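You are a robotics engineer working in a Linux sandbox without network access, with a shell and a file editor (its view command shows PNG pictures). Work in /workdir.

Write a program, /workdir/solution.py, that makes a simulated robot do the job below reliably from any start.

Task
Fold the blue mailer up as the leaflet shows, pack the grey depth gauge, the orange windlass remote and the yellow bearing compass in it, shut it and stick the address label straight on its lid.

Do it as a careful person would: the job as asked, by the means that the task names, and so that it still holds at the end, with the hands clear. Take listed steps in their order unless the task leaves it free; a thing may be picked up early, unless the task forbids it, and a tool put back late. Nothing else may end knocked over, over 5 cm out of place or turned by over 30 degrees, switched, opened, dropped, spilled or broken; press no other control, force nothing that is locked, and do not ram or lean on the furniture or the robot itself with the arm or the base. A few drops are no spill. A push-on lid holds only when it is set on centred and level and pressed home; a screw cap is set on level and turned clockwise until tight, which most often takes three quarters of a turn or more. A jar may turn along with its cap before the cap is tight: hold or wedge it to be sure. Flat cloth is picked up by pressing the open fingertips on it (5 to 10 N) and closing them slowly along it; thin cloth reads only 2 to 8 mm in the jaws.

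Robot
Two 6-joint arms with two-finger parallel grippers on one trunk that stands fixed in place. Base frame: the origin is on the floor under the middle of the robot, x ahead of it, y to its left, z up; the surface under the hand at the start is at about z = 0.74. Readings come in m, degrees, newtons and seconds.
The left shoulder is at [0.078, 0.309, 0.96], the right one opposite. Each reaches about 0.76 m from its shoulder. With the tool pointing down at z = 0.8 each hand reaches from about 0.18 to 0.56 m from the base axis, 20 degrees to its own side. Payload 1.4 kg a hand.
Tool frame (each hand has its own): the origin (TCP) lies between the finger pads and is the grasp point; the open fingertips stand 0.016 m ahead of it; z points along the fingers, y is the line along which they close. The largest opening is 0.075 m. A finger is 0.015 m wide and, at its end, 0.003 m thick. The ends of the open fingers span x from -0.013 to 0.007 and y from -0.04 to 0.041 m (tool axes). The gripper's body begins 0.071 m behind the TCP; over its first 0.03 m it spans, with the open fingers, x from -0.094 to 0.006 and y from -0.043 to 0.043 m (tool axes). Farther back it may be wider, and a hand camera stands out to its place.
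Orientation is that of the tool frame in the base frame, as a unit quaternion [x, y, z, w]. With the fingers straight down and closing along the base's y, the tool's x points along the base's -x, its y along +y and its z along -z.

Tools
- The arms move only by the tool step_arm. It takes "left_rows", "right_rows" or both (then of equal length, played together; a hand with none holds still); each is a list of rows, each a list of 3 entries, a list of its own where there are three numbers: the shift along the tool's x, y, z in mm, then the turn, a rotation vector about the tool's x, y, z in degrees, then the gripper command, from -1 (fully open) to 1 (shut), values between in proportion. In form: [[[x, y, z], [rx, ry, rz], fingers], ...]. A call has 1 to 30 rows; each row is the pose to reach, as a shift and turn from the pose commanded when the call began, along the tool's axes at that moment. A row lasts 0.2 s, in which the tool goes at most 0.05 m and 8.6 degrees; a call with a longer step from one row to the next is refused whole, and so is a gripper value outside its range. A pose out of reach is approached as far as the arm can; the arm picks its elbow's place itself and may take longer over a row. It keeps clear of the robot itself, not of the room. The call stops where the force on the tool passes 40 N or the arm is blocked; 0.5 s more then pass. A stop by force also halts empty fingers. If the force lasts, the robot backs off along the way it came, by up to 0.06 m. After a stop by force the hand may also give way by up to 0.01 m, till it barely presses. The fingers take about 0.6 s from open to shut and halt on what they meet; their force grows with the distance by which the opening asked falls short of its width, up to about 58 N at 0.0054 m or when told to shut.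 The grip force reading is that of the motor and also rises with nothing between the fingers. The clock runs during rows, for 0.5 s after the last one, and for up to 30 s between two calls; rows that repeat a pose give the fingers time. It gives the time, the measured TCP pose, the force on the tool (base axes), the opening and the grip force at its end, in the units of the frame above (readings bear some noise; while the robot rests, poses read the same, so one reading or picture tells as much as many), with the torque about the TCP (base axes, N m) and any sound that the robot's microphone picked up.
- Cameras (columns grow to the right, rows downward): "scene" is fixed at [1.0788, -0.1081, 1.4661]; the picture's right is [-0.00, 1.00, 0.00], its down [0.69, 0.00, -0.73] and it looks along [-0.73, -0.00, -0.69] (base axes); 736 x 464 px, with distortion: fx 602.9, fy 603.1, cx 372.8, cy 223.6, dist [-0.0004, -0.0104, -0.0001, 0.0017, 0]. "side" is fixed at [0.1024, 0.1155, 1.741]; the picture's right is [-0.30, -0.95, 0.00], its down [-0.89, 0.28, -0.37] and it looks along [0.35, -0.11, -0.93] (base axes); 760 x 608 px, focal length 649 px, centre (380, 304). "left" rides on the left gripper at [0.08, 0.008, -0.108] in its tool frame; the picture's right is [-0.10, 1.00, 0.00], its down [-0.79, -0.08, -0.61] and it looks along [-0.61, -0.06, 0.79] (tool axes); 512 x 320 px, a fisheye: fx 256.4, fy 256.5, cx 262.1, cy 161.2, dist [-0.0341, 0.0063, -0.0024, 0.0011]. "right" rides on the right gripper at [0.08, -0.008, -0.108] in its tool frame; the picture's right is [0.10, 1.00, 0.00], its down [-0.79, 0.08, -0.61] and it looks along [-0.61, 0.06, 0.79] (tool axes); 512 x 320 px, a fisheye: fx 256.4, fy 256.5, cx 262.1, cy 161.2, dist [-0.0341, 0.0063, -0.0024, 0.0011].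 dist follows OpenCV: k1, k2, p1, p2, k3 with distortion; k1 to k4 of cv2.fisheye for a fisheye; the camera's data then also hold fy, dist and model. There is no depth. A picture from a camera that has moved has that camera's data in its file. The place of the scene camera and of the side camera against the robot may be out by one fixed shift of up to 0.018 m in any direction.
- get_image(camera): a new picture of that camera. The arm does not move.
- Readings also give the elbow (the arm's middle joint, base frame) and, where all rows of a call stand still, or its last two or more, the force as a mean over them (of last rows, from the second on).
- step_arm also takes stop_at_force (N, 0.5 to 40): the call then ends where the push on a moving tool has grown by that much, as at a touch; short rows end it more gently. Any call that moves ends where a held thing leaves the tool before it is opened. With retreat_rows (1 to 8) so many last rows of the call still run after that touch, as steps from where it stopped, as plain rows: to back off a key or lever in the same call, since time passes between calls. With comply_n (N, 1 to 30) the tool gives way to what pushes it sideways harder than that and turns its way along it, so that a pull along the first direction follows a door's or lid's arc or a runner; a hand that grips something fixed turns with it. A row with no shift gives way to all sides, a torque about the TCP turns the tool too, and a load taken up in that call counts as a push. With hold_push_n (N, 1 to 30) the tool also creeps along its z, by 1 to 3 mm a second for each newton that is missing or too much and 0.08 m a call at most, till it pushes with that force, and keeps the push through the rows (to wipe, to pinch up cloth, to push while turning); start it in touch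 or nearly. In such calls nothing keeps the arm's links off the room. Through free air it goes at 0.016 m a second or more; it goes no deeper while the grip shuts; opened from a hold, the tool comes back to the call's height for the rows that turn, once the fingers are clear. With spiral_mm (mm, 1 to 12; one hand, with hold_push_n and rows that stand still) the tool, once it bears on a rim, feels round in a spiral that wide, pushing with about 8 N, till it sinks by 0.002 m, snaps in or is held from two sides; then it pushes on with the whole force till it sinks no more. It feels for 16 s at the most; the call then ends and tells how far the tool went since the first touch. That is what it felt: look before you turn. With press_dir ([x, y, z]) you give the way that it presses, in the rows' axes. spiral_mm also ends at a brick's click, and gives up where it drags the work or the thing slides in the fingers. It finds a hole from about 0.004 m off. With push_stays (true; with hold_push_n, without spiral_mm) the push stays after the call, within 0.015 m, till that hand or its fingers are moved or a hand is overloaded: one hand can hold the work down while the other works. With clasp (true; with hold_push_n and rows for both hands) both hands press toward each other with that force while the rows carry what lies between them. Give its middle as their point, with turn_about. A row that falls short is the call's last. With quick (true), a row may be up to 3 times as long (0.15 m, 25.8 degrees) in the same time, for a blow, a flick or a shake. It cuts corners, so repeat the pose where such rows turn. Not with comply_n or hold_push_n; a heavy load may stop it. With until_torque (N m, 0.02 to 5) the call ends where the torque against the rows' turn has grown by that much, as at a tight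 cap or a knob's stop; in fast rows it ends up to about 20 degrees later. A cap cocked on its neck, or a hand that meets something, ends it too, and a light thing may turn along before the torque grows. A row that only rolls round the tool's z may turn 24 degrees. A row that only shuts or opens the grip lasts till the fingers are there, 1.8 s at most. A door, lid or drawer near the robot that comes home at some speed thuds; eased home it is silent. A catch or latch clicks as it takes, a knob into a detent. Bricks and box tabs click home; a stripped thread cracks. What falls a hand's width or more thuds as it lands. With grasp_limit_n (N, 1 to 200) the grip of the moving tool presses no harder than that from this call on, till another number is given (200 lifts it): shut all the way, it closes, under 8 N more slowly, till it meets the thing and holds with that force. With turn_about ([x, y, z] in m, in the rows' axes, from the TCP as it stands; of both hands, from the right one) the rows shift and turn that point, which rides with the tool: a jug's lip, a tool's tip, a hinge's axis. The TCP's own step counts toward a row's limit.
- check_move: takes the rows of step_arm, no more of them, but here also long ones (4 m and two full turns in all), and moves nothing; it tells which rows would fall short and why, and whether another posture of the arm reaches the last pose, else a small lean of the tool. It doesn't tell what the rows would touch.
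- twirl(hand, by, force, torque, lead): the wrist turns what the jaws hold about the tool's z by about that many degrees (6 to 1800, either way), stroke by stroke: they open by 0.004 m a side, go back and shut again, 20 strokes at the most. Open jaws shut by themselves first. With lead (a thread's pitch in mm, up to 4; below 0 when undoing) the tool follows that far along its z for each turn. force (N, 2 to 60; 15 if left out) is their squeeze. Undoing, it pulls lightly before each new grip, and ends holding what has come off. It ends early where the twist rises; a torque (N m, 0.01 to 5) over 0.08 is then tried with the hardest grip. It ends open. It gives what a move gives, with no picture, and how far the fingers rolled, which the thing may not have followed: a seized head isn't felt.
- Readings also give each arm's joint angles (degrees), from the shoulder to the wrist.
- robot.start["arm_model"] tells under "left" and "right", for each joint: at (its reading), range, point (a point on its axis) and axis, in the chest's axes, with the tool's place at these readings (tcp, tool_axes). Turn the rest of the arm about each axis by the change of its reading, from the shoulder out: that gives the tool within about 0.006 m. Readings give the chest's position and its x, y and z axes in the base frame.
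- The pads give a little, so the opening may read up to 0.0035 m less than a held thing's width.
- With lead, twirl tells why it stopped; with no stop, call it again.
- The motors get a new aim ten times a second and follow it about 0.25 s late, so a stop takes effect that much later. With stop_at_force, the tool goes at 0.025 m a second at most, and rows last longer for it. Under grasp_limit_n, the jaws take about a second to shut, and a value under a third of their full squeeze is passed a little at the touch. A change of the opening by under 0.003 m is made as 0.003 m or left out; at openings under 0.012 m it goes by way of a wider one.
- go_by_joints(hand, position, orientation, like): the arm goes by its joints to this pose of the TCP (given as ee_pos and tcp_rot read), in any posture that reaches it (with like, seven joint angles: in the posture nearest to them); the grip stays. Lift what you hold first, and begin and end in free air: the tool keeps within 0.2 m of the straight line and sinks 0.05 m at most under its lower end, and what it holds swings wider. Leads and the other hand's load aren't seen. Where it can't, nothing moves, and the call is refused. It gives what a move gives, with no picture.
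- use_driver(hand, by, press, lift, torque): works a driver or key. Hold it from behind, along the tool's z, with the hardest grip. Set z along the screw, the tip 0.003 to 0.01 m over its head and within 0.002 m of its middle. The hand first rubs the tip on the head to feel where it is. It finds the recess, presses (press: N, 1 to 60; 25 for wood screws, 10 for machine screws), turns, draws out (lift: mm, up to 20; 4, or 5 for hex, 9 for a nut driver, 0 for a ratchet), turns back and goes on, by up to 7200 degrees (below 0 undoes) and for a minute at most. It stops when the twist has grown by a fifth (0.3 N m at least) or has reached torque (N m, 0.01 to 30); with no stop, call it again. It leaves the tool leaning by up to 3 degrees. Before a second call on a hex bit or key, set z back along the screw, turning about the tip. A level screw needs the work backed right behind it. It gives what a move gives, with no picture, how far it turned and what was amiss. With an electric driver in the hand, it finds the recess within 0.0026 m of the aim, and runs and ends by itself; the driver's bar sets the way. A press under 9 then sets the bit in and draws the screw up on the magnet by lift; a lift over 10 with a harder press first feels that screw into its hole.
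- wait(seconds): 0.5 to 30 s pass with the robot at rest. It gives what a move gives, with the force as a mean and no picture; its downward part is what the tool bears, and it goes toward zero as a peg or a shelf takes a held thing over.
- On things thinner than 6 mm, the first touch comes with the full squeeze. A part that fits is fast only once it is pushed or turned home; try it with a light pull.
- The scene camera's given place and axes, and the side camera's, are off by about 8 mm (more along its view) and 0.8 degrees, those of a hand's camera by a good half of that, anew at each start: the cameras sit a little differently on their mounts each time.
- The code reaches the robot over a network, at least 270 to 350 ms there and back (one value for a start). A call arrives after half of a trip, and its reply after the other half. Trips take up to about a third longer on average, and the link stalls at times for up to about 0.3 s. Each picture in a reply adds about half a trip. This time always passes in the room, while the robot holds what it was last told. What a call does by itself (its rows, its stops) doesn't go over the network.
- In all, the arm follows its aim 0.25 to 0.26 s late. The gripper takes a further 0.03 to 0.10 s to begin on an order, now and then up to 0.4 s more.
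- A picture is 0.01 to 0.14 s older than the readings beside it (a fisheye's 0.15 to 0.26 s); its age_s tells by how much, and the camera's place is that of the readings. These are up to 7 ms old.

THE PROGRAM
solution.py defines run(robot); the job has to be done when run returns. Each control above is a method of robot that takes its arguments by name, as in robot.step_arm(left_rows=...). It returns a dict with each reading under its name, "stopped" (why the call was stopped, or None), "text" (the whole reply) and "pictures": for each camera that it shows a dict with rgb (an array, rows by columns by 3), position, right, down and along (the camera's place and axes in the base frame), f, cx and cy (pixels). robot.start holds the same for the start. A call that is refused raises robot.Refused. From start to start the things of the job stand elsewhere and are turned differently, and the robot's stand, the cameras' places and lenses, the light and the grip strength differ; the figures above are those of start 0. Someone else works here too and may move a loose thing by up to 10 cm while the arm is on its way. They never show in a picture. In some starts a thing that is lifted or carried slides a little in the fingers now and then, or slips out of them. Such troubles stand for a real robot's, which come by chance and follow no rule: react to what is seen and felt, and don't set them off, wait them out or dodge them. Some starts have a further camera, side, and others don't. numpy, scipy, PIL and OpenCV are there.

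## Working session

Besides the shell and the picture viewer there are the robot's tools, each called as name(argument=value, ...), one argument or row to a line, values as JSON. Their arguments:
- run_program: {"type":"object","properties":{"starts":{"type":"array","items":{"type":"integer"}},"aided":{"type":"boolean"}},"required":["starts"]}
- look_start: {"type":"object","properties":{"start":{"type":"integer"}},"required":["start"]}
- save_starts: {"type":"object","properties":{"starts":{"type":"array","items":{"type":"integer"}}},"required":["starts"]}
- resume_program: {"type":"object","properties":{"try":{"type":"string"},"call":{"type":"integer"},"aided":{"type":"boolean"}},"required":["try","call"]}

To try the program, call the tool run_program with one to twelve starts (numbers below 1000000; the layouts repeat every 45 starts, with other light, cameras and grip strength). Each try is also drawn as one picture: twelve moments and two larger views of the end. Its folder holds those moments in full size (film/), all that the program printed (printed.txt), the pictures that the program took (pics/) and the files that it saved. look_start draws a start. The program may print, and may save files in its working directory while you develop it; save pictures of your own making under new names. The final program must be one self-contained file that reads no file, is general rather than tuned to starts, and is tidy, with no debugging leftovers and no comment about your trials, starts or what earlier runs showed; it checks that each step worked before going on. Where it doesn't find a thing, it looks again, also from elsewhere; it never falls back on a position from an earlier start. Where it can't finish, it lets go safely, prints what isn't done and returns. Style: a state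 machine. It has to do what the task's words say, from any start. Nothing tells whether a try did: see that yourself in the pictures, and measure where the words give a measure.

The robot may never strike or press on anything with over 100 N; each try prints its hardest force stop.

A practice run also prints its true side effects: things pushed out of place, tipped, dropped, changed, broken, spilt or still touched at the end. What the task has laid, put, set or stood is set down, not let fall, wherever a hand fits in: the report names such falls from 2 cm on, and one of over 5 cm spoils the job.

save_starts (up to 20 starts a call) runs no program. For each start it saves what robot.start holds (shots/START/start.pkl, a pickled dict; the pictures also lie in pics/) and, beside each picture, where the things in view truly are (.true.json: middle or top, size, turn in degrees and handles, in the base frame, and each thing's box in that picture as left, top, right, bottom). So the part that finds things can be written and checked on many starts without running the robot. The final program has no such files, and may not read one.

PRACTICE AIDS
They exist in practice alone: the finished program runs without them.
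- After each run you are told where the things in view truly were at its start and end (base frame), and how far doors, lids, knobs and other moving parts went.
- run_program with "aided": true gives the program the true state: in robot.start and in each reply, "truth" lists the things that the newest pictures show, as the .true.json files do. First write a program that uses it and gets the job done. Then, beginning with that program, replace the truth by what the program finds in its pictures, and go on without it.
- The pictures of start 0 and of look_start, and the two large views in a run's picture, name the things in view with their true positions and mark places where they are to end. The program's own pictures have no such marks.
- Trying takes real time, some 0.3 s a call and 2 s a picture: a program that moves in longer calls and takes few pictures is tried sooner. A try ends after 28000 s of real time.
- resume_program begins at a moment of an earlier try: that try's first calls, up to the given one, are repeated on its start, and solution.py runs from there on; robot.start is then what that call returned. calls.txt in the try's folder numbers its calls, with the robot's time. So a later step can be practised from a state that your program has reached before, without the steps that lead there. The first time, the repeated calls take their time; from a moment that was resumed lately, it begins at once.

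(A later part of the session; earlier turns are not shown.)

View /workdir/v/a.png

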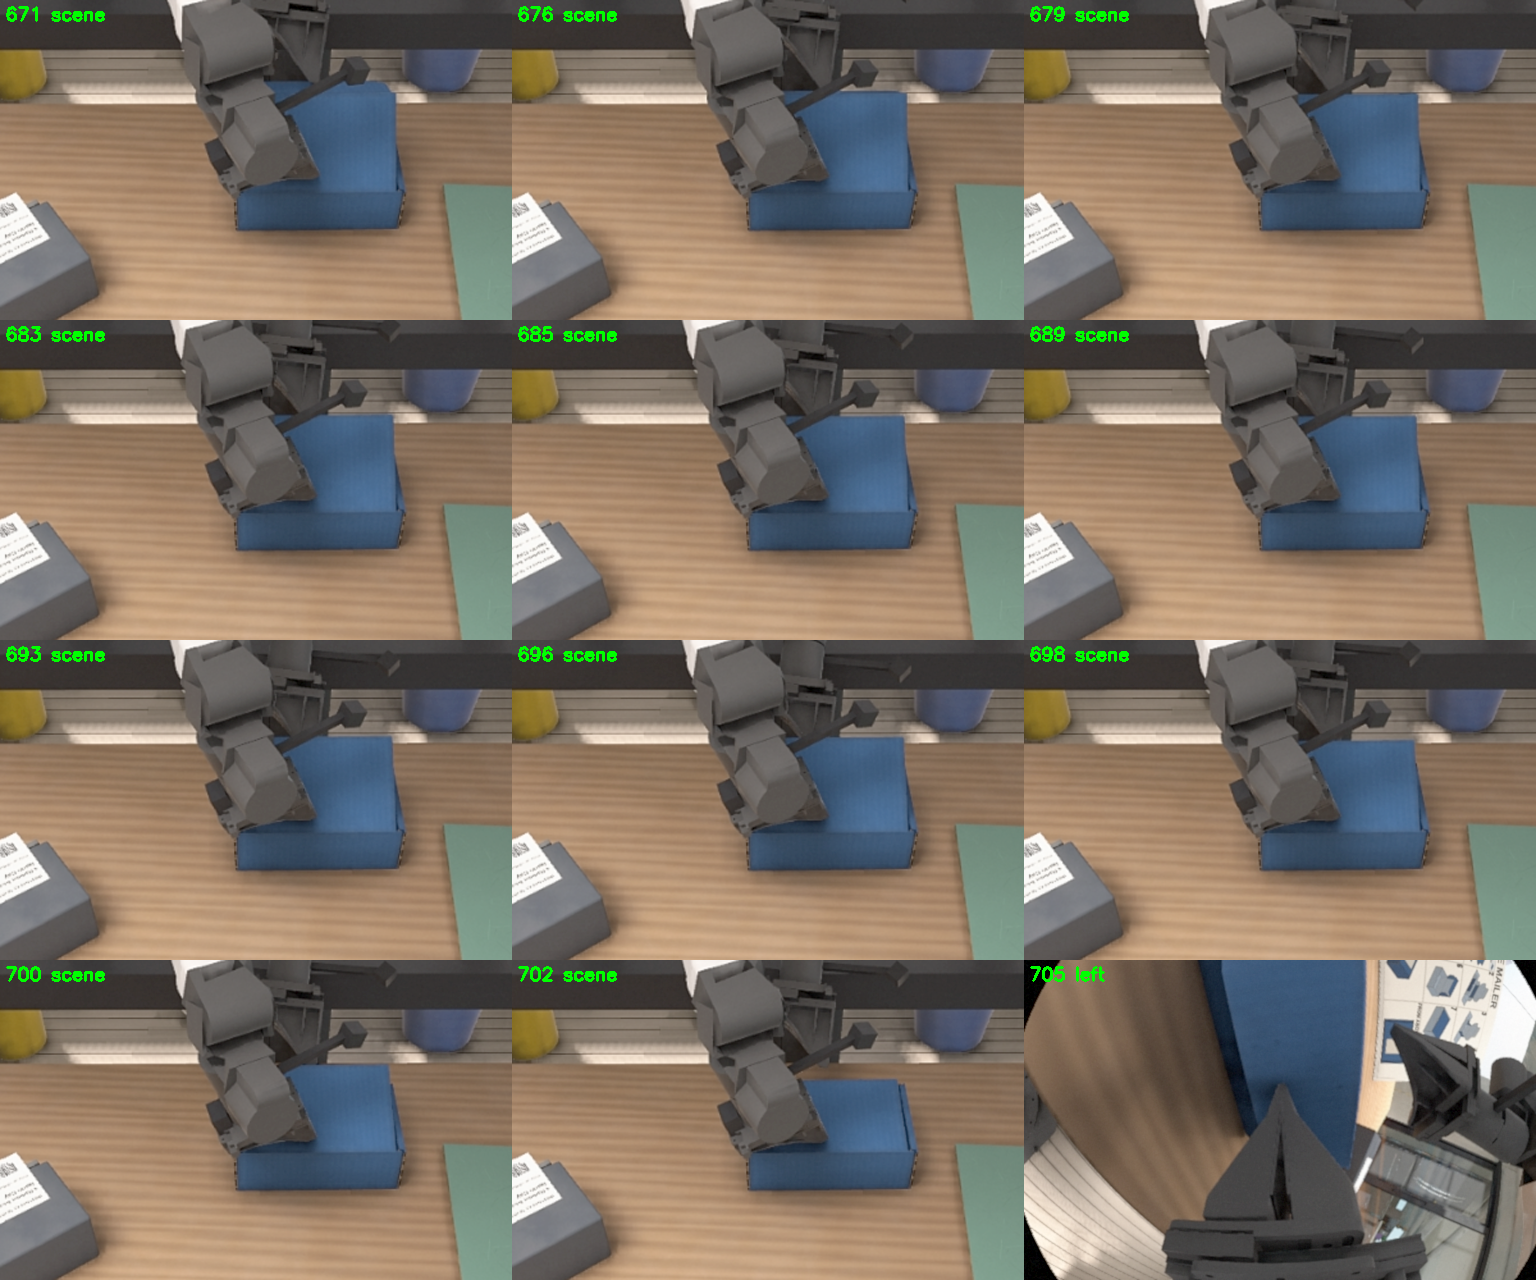

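```bash
cd /workdir; ls dev; wc -l dev/p*.py dev/x_*.py
```

```text
e11.py
e12.py
e13.py
e14.py
e15.py
e16.py
e17.py
e18.py
e19.py
e20.py
e21.py
e22.py
e23.py
e24.py
e25.py
e26.py
e27.py
e28.py
e29.py
e30.py
e31.py
e32.py
e33.py
e34.py
e35.py
last.py
lay.py
lib.py
mk.sh
mont.py
old
p10_base.py
p15_body.py
p20_model.py
p25_view.py
p30_fit.py
p40_arm.py
p42_room.py
p44_things.py
p45_eyes.py
p50_work.py
p55_flap.py
p56_lid.py
p57_pack.py
pr.sh
t1.py
t10.py
t11.py
t12.py
t13.py
t14.py
t15.py
t16.py
t17.py
t18.py
t19.py
t2.py
t20.py
t21.py
t22.py
t3.py
t4.py
t5.py
t6.py
t7.py
t8.py
t9.py
t_cal.py
util.py
x_dev.py
x_do.py
zoom.py
   180 dev/p10_base.py
    57 dev/p15_body.py
    68 dev/p20_model.py
    99 dev/p25_view.py
   208 dev/p30_fit.py
   214 dev/p40_arm.py
   119 dev/p42_room.py
    94 dev/p44_things.py
   101 dev/p45_eyes.py
   190 dev/p50_work.py
   261 dev/p55_flap.py
   108 dev/p56_lid.py
    48 dev/p57_pack.py
    70 dev/x_dev.py
   236 dev/x_do.py
  2053 total
```

```bash
cd /workdir/dev; cat p10_base.py p15_body.py p20_model.py
```

```text
import math
import re

import cv2
import numpy as np
from scipy.optimize import least_squares
from scipy.spatial.transform import Rotation


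# ---------------------------------------------------------------- rigid motions
# Most of these also take stacks of vectors, angles or frames.

X, Y, Z = np.eye(3)


def vector(*parts):
    return np.stack(np.broadcast_arrays(*parts), -1).astype(float)


def scaled(v, factor):
    return v * np.asarray(factor, float)[..., None]


def size(v):
    return np.sqrt((np.asarray(v, float) ** 2).sum(-1))


def unit(v):
    return scaled(v, 1 / np.maximum(size(v), 1e-12))


def cross(a, b):
    a, b = np.asarray(a, float), np.asarray(b, float)
    return a[..., [1, 2, 0]] * b[..., [2, 0, 1]] - a[..., [2, 0, 1]] * b[..., [1, 2, 0]]


def turn(axis, degrees):
    """Rotation matrix about an axis."""
    skew = cross(np.eye(3), unit(axis)[..., None, :])
    angle = np.radians(degrees)[..., None, None]
    return np.eye(3) + np.sin(angle) * skew + (1 - np.cos(angle)) * (skew @ skew)


def frame(rotation=np.eye(3), position=(0, 0, 0)):
    m = np.zeros(np.broadcast_shapes(np.shape(rotation)[:-2], np.shape(position)[:-1]) + (4, 4))
    m[..., :3, :3], m[..., :3, 3], m[..., 3, 3] = rotation, position, 1
    return m


def shift(x, y, z):
    return frame(position=vector(x, y, z))


def turned(m, v):
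    """The vector v, turned as the frame or rotation m is."""
    return (m[..., :3, :3] @ np.asarray(v, float)[..., None])[..., 0]


def carry(m, points):
    """The points, moved by the frame m."""
    return turned(m, points) + m[..., :3, 3]


def inverse(m):
    back = np.swapaxes(m[..., :3, :3], -1, -2)
    return frame(back, -turned(back, m[..., :3, 3]))


def hinge(point, axis, degrees):
    """A turn about the line through a point."""
    r = turn(axis, degrees)
    return frame(r, point - turned(r, point))


def rotvec(rotation):
    return Rotation.from_matrix(rotation).as_rotvec()


def small_motion(six):
    """Frame from a shift and a rotation vector."""
    return frame(turn(six[3:6], np.degrees(size(six[3:6]))), six[:3])


def apart(a, b):
    """Distance (m) and angle (degrees) between two frames."""
    cosine = ((a[..., :3, :3] * b[..., :3, :3]).sum((-1, -2)) - 1) / 2
    return size(a[..., :3, 3] - b[..., :3, 3]), np.degrees(np.arccos(np.clip(cosine, -1, 1)))


def twist(point, axis):
    """Unit turn about a line as (shift of the origin, rotation vector)."""
    return np.concatenate(np.broadcast_arrays(cross(point, axis), axis), -1)


def free_twists(point, metres, degrees):
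    """Six twists, one a column: shifts along and turns about the base's axes."""
    shifts = np.eye(3, 6) * np.broadcast_to(metres, 3)[:, None]
    return np.vstack([shifts, scaled(twist(point, np.eye(3)), np.radians(degrees))]).T


def twisted(m, six):
    """The frame m after a small twist."""
    return frame(small_motion(six)[:3, :3] @ m[:3, :3], m[:3, 3] + six[:3] + cross(six[3:], m[:3, 3]))


# ---------------------------------------------------------------- the arms

SIDE = {'left': 1, 'right': -1}
OTHER = {'left': 'right', 'right': 'left'}
UPPER_ARM, FOREARM, WRIST = 0.264, (0.245, 0.06), 0.074
TOOL = frame([[0, 0, 1], [0, 1, 0], [-1, 0, 0]], (0.1663, 0, -0.044))
LINKS = np.array([(0, 0, 0), (0.02, 0, 0), (0, 0, UPPER_ARM), (FOREARM[0], 0, FOREARM[1]), (WRIST, 0, 0), (0, 0, 0)])
JOINT_AXES = np.array([Z, Y, Y, Y, Z, X])
JOINT_LOW = np.array([-148, -88, -88, -88, -88, -118.0])
JOINT_HIGH = np.array([148, 118, 85, 88, 88, 118.0])
OPEN, TIP, CAMERA = 0.075, 0.0158, (0.08, 0, -0.108)


class Linkage:
    """The joints and links of one arm; stand is how far its shoulder is off its nominal place."""

    def __init__(self, hand, stand=np.eye(4)):
        self.shoulder = shift(0.06, 0.3 * SIDE[hand], 0.96) @ stand

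    def frames(self, q):
        """Frames after each joint, and last that of the tool."""
        joints, frames = frame(turn(JOINT_AXES, q), LINKS), [self.shoulder]
        for k in range(6):
            frames.append(frames[-1] @ joints[..., k, :, :])
        return np.stack(frames[1:] + [frames[-1] @ TOOL], -3)

    def tool(self, q):
        return self.frames(q)[..., 6, :, :]

    def solve(self, tool):
        """Joint angles for a tool pose, and how many degrees the arm keeps from being stretched out."""
        wrist = inverse(self.shoulder) @ tool @ inverse(TOOL)
        dx, dy, dz = np.moveaxis(wrist[..., :3, 3], -1, 0)
        yaw = np.arctan2(dy, dx)
        r = turn(Z, -np.degrees(yaw)) @ wrist[..., :3, :3]
        sway = np.arcsin(np.clip(r[..., 1, 0], -1, 1))
        pitch = (np.arctan2(-r[..., 2, 0], r[..., 0, 0]) + math.pi / 2) % (2 * math.pi) - math.pi / 2
        roll = np.arctan2(-r[..., 1, 2], r[..., 1, 1])
        out, up = np.hypot(dx, dy) - 0.02 - WRIST * np.cos(pitch), dz + WRIST * np.sin(pitch)
        forearm, span = math.hypot(*FOREARM), np.hypot(out, up)
        reach = UPPER_ARM + forearm
        d = np.clip(span, 0.05, reach - 1e-6)
        lift = np.arccos((UPPER_ARM ** 2 + d * d - forearm ** 2) / (2 * UPPER_ARM * d))
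        bend = np.arccos((UPPER_ARM ** 2 + forearm ** 2 - d * d) / (2 * UPPER_ARM * forearm))
        shoulder = np.arctan2(out, up) - lift
        elbow = math.pi / 2 - bend + math.atan2(FOREARM[1], FOREARM[0])
        return np.degrees(vector(yaw, shoulder, elbow, pitch - shoulder - elbow, sway, roll)), (reach - span) * 600


def joint_twists(frames):
    """[joint, twist] for the frames of a linkage."""
    return twist(frames[..., :6, :3, 3], turned(frames[..., :6, :, :], JOINT_AXES))


def joint_torques(frames, point, force):
    twists = joint_twists(frames)
    return (twists[..., :3] * force[..., None, :] + twists[..., 3:] * cross(point, force)[..., None, :]).sum(-1)


def joint_margin(q):
    return np.minimum(q - JOINT_LOW, JOINT_HIGH - q).min(-1)


def pose_of(hand, reading):
    return frame(Rotation.from_quat(reading[hand + '_tcp_rot']).as_matrix(), reading[hand + '_ee_pos'])


def leaning(yaw, about_x=0, about_y=0):
    """The tool's orientation: fingers down, turned about the vertical, then leant about its own x and y."""
    return turn(Z, yaw) @ np.diag([-1.0, 1, -1]) @ turn(X, about_x) @ turn(Y, about_y)


def tool_at(rotation, point, tool_point=(0, 0, TIP)):
    """The tool pose that puts a point of the tool at a place."""
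    return frame(rotation, point - turned(rotation, tool_point))


# ---------------------------------------------------------------- the robot's shape, as balls (x, y, z, radius)

def row_of_balls(a, b, radius, count):
    return [(*p, radius) for p in np.linspace(a, b, count)]


def finger_balls():
    """One finger in the tool frame, its inner face at y = 0."""
    balls = []
    for z, half in ((0.014, 0.002), (0.009, 0.0022), (0.002, 0.0026), (-0.007, 0.0032), (-0.018, 0.0045),
                    (-0.03, 0.007), (-0.044, 0.01), (-0.058, 0.012)):
        heel = -0.006 - (0.016 - z) if z > -0.04 else -0.075 if z > -0.05 else -0.094
        balls += row_of_balls((0.007 - half, half, z), (heel + 1.4 * half, half, z), half,
                              2 + int((0.007 - heel) / 0.022))
    return np.array(balls)


FINGER = finger_balls()
PALM = np.array(
    [(x, y, -0.083, 0.014) for x in (-0.082, -0.056, -0.032, -0.006) for y in (-0.031, 0, 0.031)]
    + row_of_balls((-0.044, 0, -0.105), (-0.044, 0, -0.175), 0.032, 4)
    + [(-0.083, 0, -0.102, 0.018), (0.088, 0, -0.117, 0.022)]
    + row_of_balls((0, 0, -0.125), (0.06, 0, -0.118), 0.01, 4))
SHUT_HAND = np.vstack([FINGER, FINGER * (1, -1, 1, 1), PALM])
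JAW = np.r_[np.ones(len(FINGER)), -np.ones(len(FINGER)), np.zeros(len(PALM))]
ARM = ((1, np.array(row_of_balls((0, 0, 0), (0, 0, UPPER_ARM), 0.045, 6))),
       (2, np.array(row_of_balls((0.04, 0, 0.055), (0.21, 0, 0.06), 0.042, 5) + [(0.245, 0, 0.06, 0.048)])),
       (3, np.array([(0.074, 0, 0.06, 0.04), (0.035, 0, 0.05, 0.036)])))
HAND = len(SHUT_HAND)
BASE = np.array([(0.0325, 0, 0.84), (0.1325, 0.43, 0.025)])


def moved_balls(m, balls):
    centres = balls[..., :3] @ np.swapaxes(m[..., :3, :3], -1, -2) + m[..., None, :3, 3]
    return np.concatenate([centres, np.broadcast_to(balls[..., 3:], centres.shape[:-1] + (1,))], -1)


def arm_balls(frames, opening):
    """The hand and the arm in the base frame; the fingers come first."""
    hand = SHUT_HAND + scaled(JAW, opening)[..., None] * (0, 0.5, 0, 0)
    return np.concatenate([moved_balls(frames[..., 6, :, :], hand)]
                          + [moved_balls(frames[..., k, :, :], balls) for k, balls in ARM], -2)


def ball_gap(a, b):
    """The least gap between two sets of balls."""
    a, b = a.astype(np.float32), np.swapaxes(b, -1, -2).astype(np.float32)
    squares = (a[..., :3] ** 2).sum(-1, keepdims=True) - 2 * a[..., :3] @ b[..., :3, :]
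    squares += (b[..., :3, :] ** 2).sum(-2, keepdims=True)
    return ((np.sqrt(abs(squares)) - b[..., 3:, :]).min(-1) - a[..., 3]).min(-1)


def box_gaps(balls, middle, half):
    outside = abs(balls[..., :3] - middle) - half
    return size(np.maximum(outside, 0)) + np.minimum(outside.max(-1), 0) - balls[..., 3]


# ---------------------------------------------------------------- the mailer
# Its own frame lies on the table under the middle of the floor panel: u (x) points to the
# back wall, v (y) to the left. Outlines are in mm, for the flat blank.

TABLE = 0.74
CARD = 0.003


def mirrored(half):
    return list(half) + [(u, -v) for u, v in reversed(half)]


def mailer_panels():
    """name: (parent, point on the crease, crease axis, outline)"""
    tuck = [(248.4, 87.5), (286, 87.5), (294.4, 85.8), (301.6, 81), (306.3, 74), (308, 65.5)]
    panels = {
        'floor': (None, (0, 0), Z, mirrored([(-61.5, 103.3), (61.5, 103.3)])),
        'front': ('floor', (-61.5, 0), Y, mirrored([(-128.3, 100), (-61.5, 100)])),
        'back': ('floor', (61.5, 0), -Y, mirrored([(61.5, 100), (128.5, 100)])),
        'lid': ('back', (128.5, 0), -Y, mirrored([(128.5, 92), (248.4, 92)])),
        'tuck': ('lid', (248.4, 0), -Y, mirrored(tuck)),
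    }
    ear = [(65, 100), (65, 155), (67.5, 157.5), (111, 157.5), (124, 133), (126.3, 100)]
    wing = [(130, 92), (133.5, 105), (144, 121), (161, 136.5), (182, 150.5), (221, 150.5), (241, 92)]
    for name, s in SIDE.items():
        for part, parent, crease, outline in (
                ('front ear', 'front', 100, [(-u, v) for u, v in ear]),
                ('back ear', 'back', 100, ear),
                ('outer', 'floor', 103.3, [(-63, 103.3), (-63, 170.3), (63, 170.3), (63, 103.3)]),
                ('top', name + ' outer', 170.3, [(-59, 170.3), (-59, 177.1), (59, 177.1), (59, 170.3)]),
                ('inner', name + ' top', 177.1, [(-58.5, 177.1), (-56.5, 242.5), (56.5, 242.5), (58.5, 177.1)]),
                ('wing', 'lid', 92, wing)):
            panels[name + ' ' + part] = (parent, (0, s * crease), s * X, [(u, s * v) for u, v in outline])
    result = {}
    for name, (parent, point, axis, outline) in panels.items():
        outline = np.array(outline, float) / 1000
        if cv2.contourArea(outline.astype(np.float32), oriented=True) < 0:
            outline = outline[::-1]
        result[name] = (parent, np.array([point[0] / 1000, point[1] / 1000, CARD / 2]), axis, outline)
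    return result


PANELS = mailer_panels()
NAMES = list(PANELS)
CREASE_POINTS, CREASE_AXES = (np.array([panel[k] for panel in PANELS.values()]) for k in (1, 2))


class Mailer:
    """Where the mailer lies and how far each crease is folded, in degrees."""

    def __init__(self, place, folds=()):
        self.place = place
        self.folds = {name: 0.0 for name in NAMES[1:]} | dict(folds)

    def folded(self, folds):
        return Mailer(self.place, self.folds | folds)

    def frames(self):
        """For each panel the frame that takes it from the flat blank to where it is."""
        frames = [self.place]
        for name, own in zip(NAMES[1:], hinge(CREASE_POINTS[1:], CREASE_AXES[1:], list(self.folds.values()))):
            frames.append(frames[NAMES.index(PANELS[name][0])] @ own)
        return np.array(frames)

    def panel(self, name):
        return self.frames()[NAMES.index(name)]
```

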